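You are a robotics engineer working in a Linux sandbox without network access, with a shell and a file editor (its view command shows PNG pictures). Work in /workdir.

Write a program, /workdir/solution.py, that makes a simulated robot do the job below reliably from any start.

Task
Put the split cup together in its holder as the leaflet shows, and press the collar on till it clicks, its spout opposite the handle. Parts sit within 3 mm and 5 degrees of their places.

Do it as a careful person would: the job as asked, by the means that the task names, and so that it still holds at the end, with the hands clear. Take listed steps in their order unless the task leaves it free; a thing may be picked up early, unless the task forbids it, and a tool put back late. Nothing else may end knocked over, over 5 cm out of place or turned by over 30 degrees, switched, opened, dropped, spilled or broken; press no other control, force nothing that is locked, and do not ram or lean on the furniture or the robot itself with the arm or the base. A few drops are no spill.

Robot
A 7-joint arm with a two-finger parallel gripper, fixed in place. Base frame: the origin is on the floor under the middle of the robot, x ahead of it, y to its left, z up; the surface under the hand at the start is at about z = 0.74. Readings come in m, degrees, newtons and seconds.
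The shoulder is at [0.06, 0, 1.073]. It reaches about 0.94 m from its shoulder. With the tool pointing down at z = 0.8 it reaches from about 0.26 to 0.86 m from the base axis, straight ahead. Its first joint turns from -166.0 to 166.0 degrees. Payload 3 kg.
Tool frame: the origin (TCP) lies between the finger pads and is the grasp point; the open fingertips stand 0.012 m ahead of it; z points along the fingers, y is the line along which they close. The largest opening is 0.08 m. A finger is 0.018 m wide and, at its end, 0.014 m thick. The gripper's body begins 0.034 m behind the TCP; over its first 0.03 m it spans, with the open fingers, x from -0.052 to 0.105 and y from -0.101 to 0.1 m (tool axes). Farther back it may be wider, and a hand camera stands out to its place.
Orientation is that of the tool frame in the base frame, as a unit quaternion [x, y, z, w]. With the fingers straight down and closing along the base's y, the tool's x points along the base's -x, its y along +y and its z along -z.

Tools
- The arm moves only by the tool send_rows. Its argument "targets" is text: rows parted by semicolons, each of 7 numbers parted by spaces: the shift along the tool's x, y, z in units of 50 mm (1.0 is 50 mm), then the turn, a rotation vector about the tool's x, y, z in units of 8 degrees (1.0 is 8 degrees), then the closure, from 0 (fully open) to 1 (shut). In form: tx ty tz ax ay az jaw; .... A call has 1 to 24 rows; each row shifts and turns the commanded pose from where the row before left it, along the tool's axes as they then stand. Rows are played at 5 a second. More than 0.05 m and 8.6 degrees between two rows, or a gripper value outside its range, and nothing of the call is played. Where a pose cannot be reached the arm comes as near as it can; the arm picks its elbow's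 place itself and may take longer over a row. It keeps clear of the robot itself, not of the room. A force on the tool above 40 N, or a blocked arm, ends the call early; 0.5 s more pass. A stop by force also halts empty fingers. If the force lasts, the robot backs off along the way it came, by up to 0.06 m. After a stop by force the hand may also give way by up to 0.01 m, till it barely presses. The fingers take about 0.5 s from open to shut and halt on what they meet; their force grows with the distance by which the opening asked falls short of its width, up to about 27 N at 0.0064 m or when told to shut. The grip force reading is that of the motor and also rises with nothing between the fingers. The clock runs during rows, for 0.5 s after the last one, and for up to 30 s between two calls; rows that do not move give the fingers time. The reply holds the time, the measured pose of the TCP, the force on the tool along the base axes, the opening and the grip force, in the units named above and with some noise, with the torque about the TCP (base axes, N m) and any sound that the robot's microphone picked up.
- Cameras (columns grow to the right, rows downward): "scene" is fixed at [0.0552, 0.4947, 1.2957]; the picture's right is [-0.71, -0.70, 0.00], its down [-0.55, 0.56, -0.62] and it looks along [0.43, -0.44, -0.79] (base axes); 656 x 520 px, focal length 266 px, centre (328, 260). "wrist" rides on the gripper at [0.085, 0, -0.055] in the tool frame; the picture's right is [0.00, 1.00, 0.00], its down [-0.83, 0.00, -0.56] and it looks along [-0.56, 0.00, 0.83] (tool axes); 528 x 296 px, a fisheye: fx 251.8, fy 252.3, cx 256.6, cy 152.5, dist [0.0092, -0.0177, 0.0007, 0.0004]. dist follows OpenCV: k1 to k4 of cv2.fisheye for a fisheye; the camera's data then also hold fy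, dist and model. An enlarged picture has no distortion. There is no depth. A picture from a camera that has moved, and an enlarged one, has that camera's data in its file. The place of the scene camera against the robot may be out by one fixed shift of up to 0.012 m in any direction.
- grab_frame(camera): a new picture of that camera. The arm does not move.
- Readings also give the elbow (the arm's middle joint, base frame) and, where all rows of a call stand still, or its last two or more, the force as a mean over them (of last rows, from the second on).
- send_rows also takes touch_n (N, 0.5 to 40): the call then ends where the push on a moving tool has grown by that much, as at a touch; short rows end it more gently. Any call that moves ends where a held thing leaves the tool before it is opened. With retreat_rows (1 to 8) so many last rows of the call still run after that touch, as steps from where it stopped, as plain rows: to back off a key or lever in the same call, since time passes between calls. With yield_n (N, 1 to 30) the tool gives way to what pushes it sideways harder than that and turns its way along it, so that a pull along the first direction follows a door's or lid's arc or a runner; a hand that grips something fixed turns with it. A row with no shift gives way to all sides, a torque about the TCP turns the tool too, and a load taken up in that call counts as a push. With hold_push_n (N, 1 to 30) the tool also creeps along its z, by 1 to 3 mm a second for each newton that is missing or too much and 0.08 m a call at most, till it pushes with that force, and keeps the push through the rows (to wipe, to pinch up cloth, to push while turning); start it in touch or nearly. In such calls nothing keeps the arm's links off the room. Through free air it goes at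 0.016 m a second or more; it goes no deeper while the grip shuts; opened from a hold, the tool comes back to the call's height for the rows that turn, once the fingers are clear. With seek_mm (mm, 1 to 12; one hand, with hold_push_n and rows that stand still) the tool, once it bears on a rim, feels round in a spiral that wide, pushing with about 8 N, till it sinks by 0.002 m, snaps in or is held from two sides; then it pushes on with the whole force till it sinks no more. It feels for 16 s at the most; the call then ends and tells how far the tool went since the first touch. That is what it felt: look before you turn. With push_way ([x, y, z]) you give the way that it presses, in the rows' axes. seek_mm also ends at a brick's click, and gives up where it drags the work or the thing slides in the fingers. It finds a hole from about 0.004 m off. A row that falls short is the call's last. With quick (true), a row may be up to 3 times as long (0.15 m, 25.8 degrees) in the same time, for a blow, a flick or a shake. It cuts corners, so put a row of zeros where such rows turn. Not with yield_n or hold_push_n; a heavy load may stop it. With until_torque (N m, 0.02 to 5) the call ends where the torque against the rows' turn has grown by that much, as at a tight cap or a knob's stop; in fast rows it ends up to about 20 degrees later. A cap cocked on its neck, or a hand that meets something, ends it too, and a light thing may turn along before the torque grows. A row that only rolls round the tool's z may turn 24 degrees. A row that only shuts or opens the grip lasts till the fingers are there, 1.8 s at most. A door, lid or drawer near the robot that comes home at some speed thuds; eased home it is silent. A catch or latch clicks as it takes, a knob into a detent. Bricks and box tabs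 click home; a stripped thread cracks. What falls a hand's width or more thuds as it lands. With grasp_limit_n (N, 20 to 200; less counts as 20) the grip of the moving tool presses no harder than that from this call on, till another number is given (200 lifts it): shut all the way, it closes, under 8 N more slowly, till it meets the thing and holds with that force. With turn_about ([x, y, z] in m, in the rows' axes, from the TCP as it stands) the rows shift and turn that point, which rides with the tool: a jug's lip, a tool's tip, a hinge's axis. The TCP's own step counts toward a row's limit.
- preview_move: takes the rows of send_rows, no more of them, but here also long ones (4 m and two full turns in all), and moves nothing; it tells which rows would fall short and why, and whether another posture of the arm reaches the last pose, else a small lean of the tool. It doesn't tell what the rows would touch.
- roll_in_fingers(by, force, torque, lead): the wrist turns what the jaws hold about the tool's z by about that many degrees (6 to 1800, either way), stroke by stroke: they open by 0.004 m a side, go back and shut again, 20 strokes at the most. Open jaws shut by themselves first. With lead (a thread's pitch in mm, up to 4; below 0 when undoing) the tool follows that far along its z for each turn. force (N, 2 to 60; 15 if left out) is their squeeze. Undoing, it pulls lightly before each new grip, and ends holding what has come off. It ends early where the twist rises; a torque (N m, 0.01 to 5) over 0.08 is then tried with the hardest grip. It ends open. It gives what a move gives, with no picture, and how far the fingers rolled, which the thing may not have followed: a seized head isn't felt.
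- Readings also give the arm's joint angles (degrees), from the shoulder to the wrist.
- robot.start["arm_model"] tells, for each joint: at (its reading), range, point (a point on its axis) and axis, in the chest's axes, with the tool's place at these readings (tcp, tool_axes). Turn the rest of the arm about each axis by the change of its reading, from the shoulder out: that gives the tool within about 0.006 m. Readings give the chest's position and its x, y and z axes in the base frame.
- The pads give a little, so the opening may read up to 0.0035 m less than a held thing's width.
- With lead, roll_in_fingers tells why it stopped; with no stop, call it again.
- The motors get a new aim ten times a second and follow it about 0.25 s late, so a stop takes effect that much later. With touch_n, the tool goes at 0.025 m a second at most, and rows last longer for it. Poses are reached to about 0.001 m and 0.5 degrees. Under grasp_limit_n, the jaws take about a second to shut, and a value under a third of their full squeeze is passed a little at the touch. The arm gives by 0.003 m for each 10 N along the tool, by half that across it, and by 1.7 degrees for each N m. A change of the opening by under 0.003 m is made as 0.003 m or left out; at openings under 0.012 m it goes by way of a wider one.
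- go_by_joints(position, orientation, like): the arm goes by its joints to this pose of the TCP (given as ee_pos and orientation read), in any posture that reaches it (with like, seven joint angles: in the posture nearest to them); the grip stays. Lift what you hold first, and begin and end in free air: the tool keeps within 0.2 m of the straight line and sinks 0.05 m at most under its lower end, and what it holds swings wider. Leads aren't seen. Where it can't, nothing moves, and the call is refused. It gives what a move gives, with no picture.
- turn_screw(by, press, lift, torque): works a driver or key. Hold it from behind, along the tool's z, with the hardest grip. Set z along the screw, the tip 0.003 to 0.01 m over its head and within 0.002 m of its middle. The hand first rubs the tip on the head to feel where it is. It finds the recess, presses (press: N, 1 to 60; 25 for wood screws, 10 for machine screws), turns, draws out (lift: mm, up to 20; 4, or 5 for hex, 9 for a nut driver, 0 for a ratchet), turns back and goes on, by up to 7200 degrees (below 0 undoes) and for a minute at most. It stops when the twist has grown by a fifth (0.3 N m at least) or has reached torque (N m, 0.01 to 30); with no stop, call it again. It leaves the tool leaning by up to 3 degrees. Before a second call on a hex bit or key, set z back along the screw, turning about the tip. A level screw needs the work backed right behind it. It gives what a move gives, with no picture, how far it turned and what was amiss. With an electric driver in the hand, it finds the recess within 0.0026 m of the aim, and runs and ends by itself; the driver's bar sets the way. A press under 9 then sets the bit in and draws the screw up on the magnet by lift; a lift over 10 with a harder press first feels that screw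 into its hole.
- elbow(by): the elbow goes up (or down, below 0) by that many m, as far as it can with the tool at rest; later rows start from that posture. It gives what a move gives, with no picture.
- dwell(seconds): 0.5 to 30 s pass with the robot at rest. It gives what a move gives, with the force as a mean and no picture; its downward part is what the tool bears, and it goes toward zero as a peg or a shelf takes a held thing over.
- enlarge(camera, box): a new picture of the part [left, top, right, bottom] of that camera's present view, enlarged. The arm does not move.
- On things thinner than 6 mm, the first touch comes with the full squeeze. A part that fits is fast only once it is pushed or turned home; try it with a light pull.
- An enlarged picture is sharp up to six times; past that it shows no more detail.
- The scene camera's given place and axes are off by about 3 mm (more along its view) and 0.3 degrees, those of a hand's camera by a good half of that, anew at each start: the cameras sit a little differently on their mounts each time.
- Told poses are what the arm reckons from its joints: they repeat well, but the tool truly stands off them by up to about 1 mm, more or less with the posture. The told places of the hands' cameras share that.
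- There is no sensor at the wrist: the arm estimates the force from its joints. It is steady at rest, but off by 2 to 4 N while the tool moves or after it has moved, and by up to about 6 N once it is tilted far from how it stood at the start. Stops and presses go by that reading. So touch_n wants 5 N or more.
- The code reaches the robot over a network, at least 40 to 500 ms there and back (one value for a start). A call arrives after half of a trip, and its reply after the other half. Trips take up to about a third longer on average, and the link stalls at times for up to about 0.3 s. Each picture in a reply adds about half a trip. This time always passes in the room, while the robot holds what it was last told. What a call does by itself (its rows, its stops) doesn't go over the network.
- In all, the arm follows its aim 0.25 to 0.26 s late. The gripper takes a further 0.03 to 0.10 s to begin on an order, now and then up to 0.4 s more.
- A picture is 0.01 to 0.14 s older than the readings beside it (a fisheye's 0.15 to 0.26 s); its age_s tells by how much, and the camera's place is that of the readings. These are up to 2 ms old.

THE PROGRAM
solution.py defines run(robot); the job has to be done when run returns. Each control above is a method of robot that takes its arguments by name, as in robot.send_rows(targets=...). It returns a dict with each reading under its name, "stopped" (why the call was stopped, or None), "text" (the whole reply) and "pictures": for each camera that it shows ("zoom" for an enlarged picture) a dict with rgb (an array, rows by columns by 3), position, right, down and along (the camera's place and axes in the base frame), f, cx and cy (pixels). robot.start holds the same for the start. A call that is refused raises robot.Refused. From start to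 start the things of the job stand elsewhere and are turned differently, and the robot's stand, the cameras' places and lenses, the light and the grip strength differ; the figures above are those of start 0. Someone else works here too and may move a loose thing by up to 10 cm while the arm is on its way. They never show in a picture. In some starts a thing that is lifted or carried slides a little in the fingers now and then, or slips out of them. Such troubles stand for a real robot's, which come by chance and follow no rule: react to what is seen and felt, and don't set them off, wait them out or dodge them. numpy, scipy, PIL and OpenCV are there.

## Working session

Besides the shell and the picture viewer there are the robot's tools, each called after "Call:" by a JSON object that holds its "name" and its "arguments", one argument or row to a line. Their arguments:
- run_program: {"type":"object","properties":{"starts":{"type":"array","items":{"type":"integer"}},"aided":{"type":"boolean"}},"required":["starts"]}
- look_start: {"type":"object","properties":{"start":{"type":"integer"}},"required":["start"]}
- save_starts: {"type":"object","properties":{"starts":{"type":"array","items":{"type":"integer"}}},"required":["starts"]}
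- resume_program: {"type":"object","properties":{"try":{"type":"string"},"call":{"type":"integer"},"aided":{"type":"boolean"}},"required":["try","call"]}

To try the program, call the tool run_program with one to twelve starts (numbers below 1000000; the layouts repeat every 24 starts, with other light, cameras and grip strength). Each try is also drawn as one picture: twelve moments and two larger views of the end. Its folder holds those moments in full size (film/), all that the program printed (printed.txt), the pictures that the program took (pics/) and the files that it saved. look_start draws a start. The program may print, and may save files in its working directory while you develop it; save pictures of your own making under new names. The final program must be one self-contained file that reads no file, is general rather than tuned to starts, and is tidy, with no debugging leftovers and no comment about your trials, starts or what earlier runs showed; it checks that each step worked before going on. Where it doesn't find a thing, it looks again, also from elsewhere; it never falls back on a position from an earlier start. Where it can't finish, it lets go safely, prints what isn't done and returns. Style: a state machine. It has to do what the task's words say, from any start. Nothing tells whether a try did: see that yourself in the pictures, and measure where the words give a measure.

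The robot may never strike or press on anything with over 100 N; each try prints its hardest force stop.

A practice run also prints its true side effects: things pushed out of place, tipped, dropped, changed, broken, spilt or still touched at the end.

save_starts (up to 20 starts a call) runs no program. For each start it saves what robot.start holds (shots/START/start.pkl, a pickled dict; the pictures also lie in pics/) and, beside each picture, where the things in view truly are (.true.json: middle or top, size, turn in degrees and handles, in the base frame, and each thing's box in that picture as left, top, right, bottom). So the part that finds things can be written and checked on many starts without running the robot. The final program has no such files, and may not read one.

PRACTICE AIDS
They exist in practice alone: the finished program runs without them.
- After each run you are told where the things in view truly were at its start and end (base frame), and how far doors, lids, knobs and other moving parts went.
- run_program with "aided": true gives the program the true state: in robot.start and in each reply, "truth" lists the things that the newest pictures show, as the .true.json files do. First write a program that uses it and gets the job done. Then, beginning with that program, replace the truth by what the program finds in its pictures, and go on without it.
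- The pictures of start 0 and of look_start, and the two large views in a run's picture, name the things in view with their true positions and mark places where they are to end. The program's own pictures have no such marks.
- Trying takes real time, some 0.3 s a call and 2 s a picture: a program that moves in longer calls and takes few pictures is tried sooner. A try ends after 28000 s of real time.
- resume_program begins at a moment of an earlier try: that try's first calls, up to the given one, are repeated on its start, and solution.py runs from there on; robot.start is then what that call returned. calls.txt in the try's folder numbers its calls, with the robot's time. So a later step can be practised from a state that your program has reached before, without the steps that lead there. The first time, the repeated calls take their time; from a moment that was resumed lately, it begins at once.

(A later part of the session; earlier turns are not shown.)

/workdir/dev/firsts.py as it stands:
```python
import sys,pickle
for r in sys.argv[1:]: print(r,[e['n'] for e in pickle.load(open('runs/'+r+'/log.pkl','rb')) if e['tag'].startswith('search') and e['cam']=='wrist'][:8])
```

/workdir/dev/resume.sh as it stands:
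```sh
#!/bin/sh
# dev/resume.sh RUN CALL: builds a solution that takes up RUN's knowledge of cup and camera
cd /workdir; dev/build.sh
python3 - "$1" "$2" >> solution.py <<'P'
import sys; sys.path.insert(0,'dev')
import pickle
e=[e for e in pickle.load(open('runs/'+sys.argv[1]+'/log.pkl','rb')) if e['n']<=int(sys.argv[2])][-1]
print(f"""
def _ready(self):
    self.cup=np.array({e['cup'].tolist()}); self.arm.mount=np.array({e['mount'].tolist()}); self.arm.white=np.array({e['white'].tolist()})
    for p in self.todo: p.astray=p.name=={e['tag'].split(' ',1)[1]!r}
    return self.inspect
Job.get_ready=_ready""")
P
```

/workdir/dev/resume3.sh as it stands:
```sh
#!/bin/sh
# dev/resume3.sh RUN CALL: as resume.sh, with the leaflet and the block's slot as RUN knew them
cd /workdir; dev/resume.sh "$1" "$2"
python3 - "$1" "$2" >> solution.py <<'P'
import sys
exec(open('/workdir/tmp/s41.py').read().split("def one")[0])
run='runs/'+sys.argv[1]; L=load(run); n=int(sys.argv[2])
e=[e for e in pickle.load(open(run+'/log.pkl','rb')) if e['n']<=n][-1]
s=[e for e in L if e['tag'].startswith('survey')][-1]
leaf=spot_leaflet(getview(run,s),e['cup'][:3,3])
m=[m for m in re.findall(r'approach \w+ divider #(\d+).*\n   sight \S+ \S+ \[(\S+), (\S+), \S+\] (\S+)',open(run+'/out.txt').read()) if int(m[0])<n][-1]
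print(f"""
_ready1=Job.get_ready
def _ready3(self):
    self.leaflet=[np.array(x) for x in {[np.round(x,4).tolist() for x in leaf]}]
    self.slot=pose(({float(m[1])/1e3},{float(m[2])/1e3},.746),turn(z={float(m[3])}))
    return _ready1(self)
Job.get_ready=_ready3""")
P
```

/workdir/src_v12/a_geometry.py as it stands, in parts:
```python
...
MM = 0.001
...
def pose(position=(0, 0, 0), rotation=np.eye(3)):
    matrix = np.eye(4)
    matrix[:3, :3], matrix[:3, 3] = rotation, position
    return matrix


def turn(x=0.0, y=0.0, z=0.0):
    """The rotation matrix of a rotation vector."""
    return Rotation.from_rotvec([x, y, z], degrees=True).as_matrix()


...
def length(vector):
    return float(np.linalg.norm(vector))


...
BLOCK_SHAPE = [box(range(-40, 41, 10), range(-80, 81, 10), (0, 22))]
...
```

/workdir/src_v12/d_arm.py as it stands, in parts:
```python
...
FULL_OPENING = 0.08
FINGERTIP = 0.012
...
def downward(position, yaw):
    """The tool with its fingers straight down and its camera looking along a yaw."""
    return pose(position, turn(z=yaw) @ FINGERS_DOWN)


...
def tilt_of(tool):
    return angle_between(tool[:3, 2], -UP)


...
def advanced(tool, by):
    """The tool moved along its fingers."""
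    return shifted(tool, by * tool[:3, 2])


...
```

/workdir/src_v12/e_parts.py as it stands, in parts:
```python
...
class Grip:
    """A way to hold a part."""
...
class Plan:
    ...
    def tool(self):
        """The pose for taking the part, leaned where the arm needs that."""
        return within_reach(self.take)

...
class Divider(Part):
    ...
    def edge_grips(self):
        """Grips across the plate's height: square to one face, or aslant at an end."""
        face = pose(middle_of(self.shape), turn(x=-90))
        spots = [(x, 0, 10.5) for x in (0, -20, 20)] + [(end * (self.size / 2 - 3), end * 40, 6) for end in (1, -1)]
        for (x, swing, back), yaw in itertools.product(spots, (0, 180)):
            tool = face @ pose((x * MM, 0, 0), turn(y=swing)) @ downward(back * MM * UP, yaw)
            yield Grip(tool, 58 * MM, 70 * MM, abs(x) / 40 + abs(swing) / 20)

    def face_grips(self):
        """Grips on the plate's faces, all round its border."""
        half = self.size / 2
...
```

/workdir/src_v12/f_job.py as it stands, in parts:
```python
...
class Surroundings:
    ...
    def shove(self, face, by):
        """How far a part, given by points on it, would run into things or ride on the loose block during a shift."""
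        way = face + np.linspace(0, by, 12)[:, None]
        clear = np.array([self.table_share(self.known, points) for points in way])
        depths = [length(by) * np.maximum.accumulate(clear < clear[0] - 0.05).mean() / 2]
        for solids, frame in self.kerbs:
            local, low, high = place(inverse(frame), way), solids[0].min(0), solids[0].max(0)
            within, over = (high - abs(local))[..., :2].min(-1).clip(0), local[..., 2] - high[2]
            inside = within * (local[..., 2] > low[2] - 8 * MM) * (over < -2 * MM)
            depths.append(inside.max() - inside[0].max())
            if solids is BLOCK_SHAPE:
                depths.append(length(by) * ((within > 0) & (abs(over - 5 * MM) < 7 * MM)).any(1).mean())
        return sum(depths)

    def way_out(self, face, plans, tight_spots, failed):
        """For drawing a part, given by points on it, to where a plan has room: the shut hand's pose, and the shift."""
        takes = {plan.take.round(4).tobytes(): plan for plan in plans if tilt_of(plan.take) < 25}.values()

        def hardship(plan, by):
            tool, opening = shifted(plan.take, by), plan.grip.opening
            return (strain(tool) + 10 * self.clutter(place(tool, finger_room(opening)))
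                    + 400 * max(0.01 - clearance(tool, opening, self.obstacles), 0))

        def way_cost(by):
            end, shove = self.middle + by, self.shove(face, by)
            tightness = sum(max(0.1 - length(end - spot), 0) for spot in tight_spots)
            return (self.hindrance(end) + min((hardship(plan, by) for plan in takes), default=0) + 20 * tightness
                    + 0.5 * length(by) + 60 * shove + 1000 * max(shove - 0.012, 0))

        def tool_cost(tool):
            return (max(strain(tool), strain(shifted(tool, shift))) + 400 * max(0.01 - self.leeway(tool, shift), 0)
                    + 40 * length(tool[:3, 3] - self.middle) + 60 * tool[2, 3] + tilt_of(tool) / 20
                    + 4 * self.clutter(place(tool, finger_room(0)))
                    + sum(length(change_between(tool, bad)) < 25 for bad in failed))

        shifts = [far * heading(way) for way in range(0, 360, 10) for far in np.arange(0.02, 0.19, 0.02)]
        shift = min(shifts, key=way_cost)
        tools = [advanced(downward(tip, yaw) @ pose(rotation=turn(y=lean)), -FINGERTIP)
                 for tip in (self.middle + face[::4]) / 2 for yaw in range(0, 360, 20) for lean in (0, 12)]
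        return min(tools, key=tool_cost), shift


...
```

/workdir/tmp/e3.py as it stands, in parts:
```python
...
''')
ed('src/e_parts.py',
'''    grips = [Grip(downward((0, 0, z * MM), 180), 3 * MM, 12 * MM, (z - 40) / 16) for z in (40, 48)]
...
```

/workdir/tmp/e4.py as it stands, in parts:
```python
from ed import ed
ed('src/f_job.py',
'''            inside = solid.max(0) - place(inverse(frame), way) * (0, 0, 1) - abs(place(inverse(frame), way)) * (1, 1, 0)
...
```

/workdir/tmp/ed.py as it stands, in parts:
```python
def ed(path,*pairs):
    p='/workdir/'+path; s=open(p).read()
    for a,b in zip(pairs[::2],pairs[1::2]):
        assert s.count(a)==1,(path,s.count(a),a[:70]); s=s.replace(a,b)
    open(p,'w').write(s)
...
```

View /workdir/tmp/a.png

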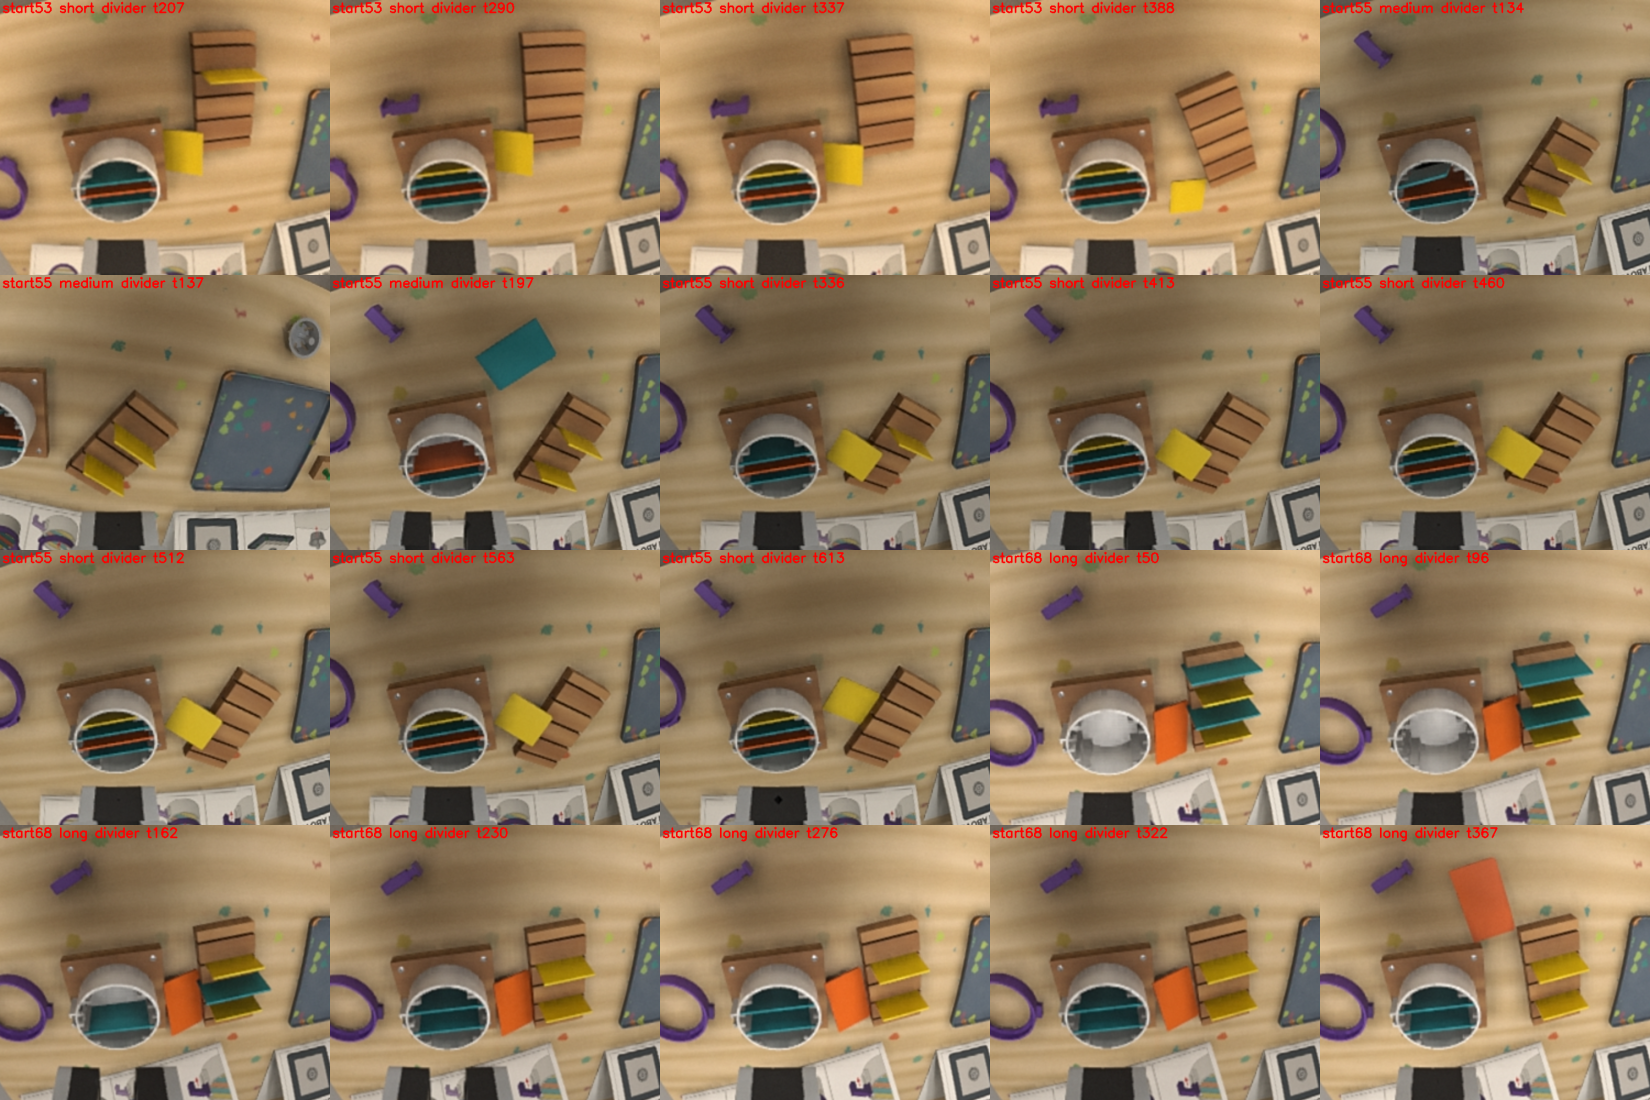

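```bash
cd /workdir/tmp && python3 - <<'P'
from ed import ed
ed('src/f_job.py', '''            within, over = (high - abs(local))[..., :2].min(-1).clip(0), local[..., 2] - high[2]
            inside = within * (local[..., 2] > low[2] - 8 * MM) * (over < -2 * MM)
            depths.append(inside.max() - inside[0].max())
            if solids is BLOCK_SHAPE:
                depths.append(length(by) * ((within > 0) & (abs(over - 5 * MM) < 7 * MM)).any(1).mean())
''', '''            within, over = (high - abs(local))[..., :2].min(-1), local[..., 2] - high[2]
            inside = within.clip(0) * (local[..., 2] > low[2] - 8 * MM) * (over < -2 * MM)
            depths.append(inside.max() - inside[0].max())
            if solids is BLOCK_SHAPE:
                # The block may come along by friction alone, and then the part never gets off it.
                riding = ((within > -4 * MM) & (abs(over - 4 * MM) < 8 * MM)).any(1)
                depths.append(length(by) * (riding.mean() + riding[0]) / 2)
''', '''60 * tool[2, 3] + tilt_of(tool) / 20''', '''250 * tool[2, 3] + tilt_of(tool) / 20''',
'''        tools = [advanced(downward(tip, yaw) @ pose(rotation=turn(y=lean)), -FINGERTIP)
                 for tip in (self.middle + face[::4]) / 2 for yaw in range(0, 360, 20) for lean in (0, 12)]
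''', '''        tools = [advanced(downward(tip, yaw) @ pose(rotation=turn(y=lean)), -FINGERTIP)
                 for tip in 0.25 * self.middle + 0.75 * face[::2] for yaw in range(0, 360, 20) for lean in (0, 12)]
''')
ed('src/e_parts.py', '''        """Grips across the plate's height: square to one face, or aslant at an end."""
''', '''        """Grips across the plate's height, square to one face or aslant at an end; and lengthwise, if it is short."""
''', '''            yield Grip(tool, 58 * MM, 70 * MM, abs(x) / 40 + abs(swing) / 20)
''', '''            yield Grip(tool, 58 * MM, 70 * MM, abs(x) / 40 + abs(swing) / 20)
        for y, yaw in itertools.product((0, -14, 14), (90, 270)) if (self.size + 10) * MM < FULL_OPENING else []:
            yield Grip(face @ downward(np.array([0, y, 10.5]) * MM, yaw), self.size * MM, FULL_OPENING, 1 + abs(y) / 40)
''')
P
cd /workdir && dev/build.sh && awk 'length>120' src/*.py; python3 tmp/s48.py add "[('121_start53',1,[3,5,6]),('121_start53',2,[3,5,6]),('121_start55',4,[3,5,6]),('121_start55',7,[3,5,6]),('121_start68',0,[0,1,2,3,4,5,6]),('121_start68',4,[0,3,4,5,6]),('121_start63',0,[0,1,2,3,4,5,6]),('121_start50',0,[0,1,2,3,4,5,6])]" >/dev/null && python3 tmp/s48.py 28 29 30 31 32 33 34 35 4 6 7 8 10 11 12 13 3 21 22 5
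```

```text
1933 solution.py
```

View /workdir/tmp/a.png

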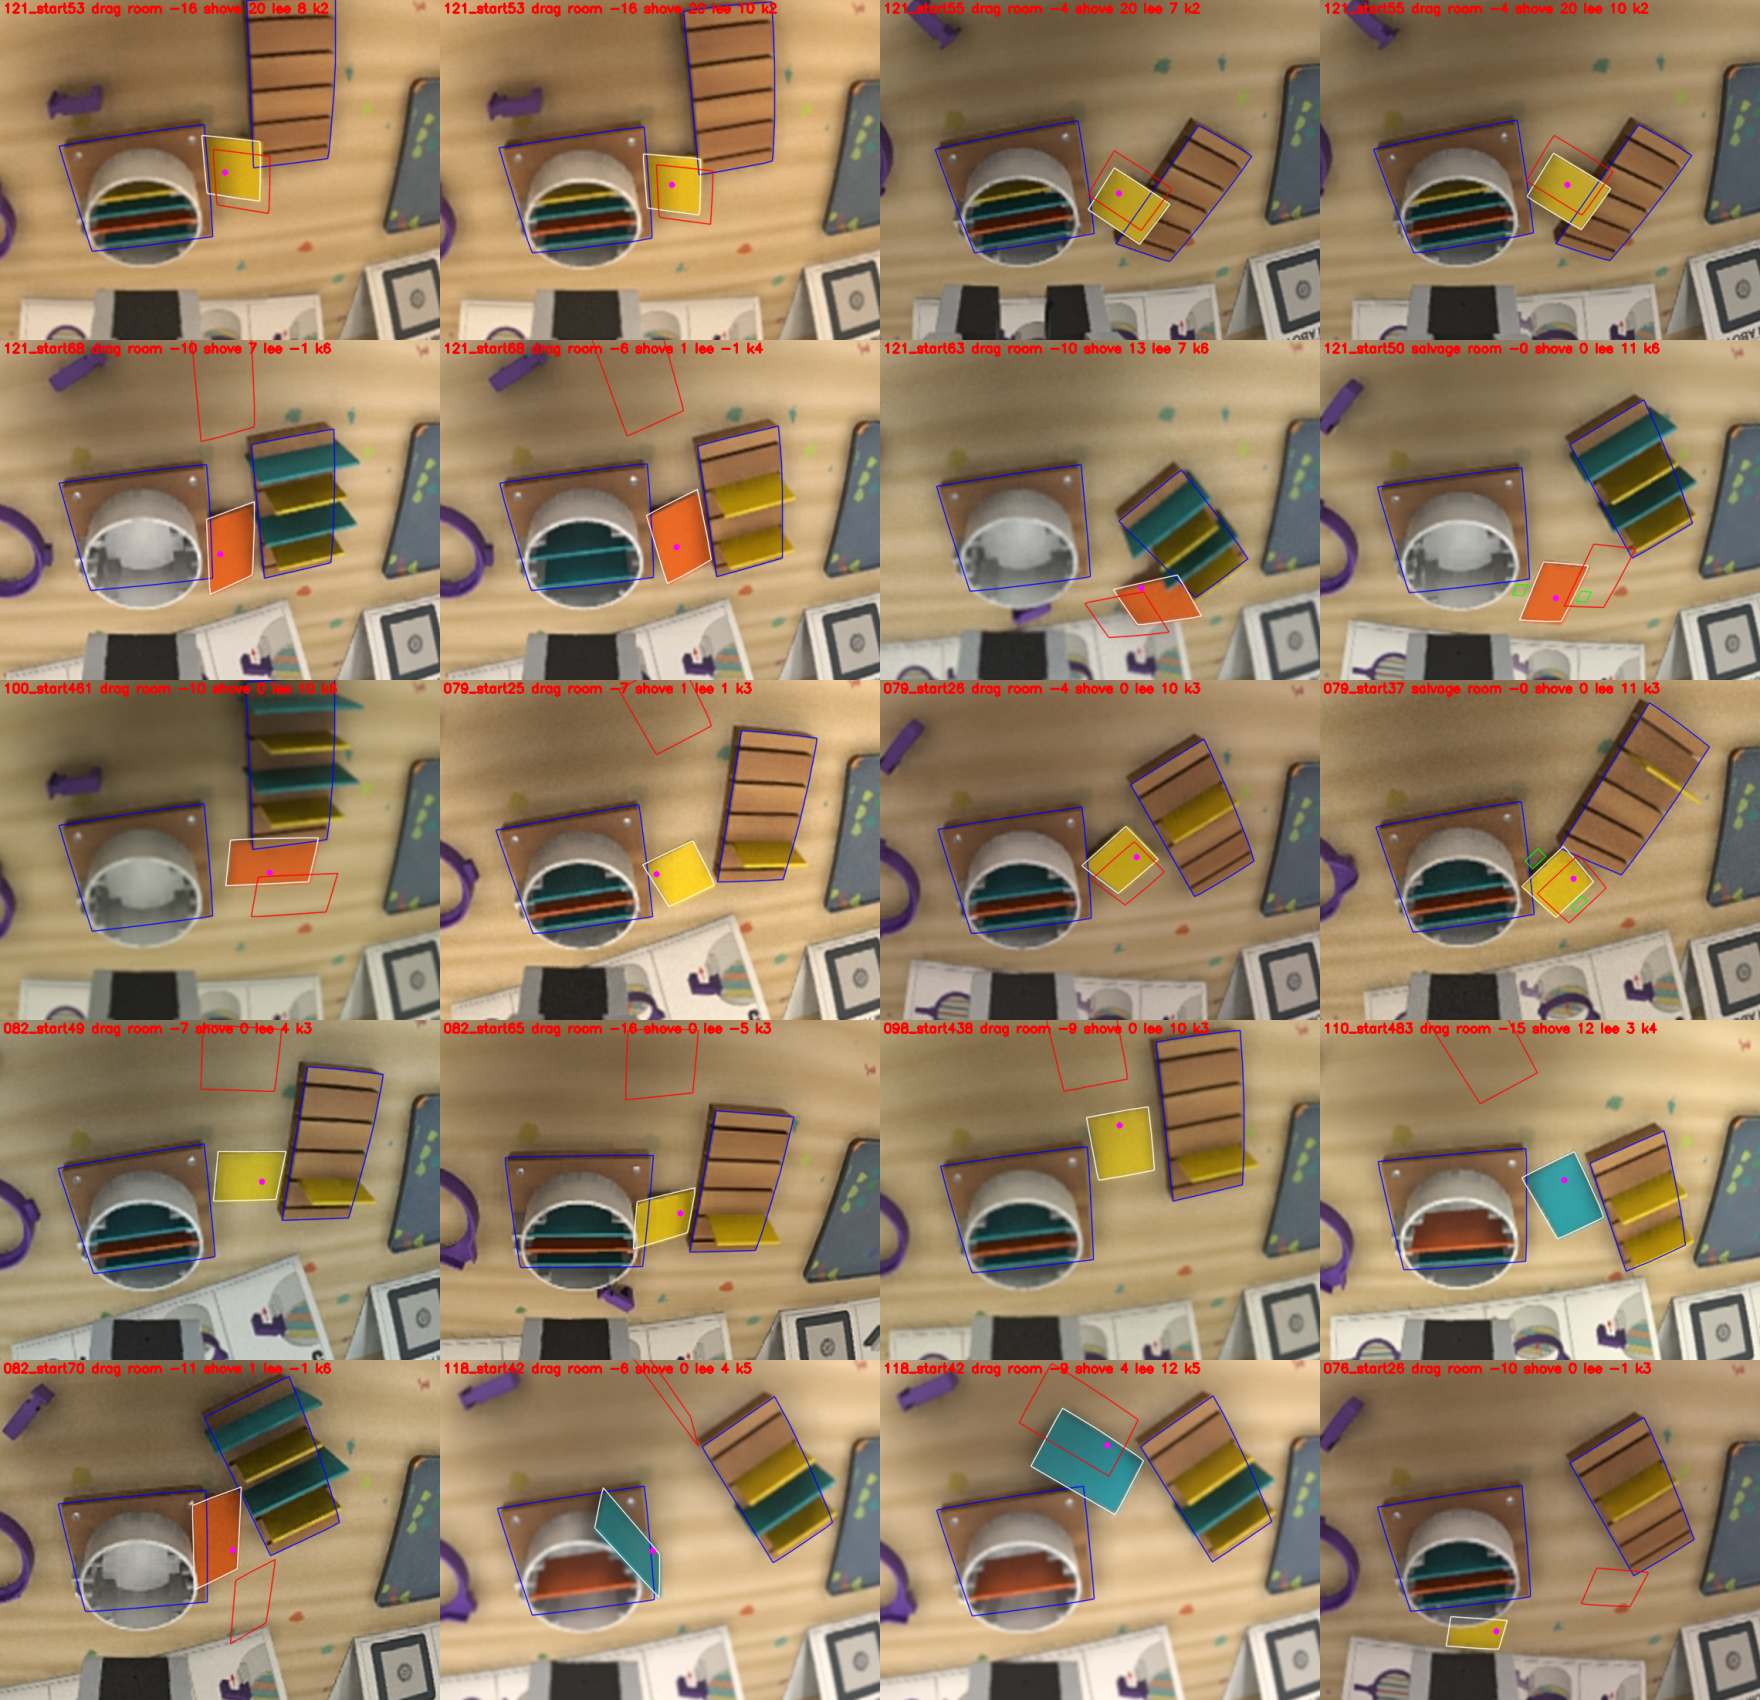

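```bash
cd /workdir && python3 dev/firsts.py 121_start53 121_start55 121_start68 121_start63; dev/resume3.sh 121_start53 $(python3 dev/firsts.py 121_start53 | sed 's/.*\[//; s/,.*//')
```

```text
121_start53 [113, 151, 166, 181]
121_start55 [78, 80, 103, 172, 209, 224, 240, 255]
121_start68 [35, 50, 83, 117, 132, 147, 162]
121_start63 [32, 48, 63, 95, 111]
1933 solution.py
```

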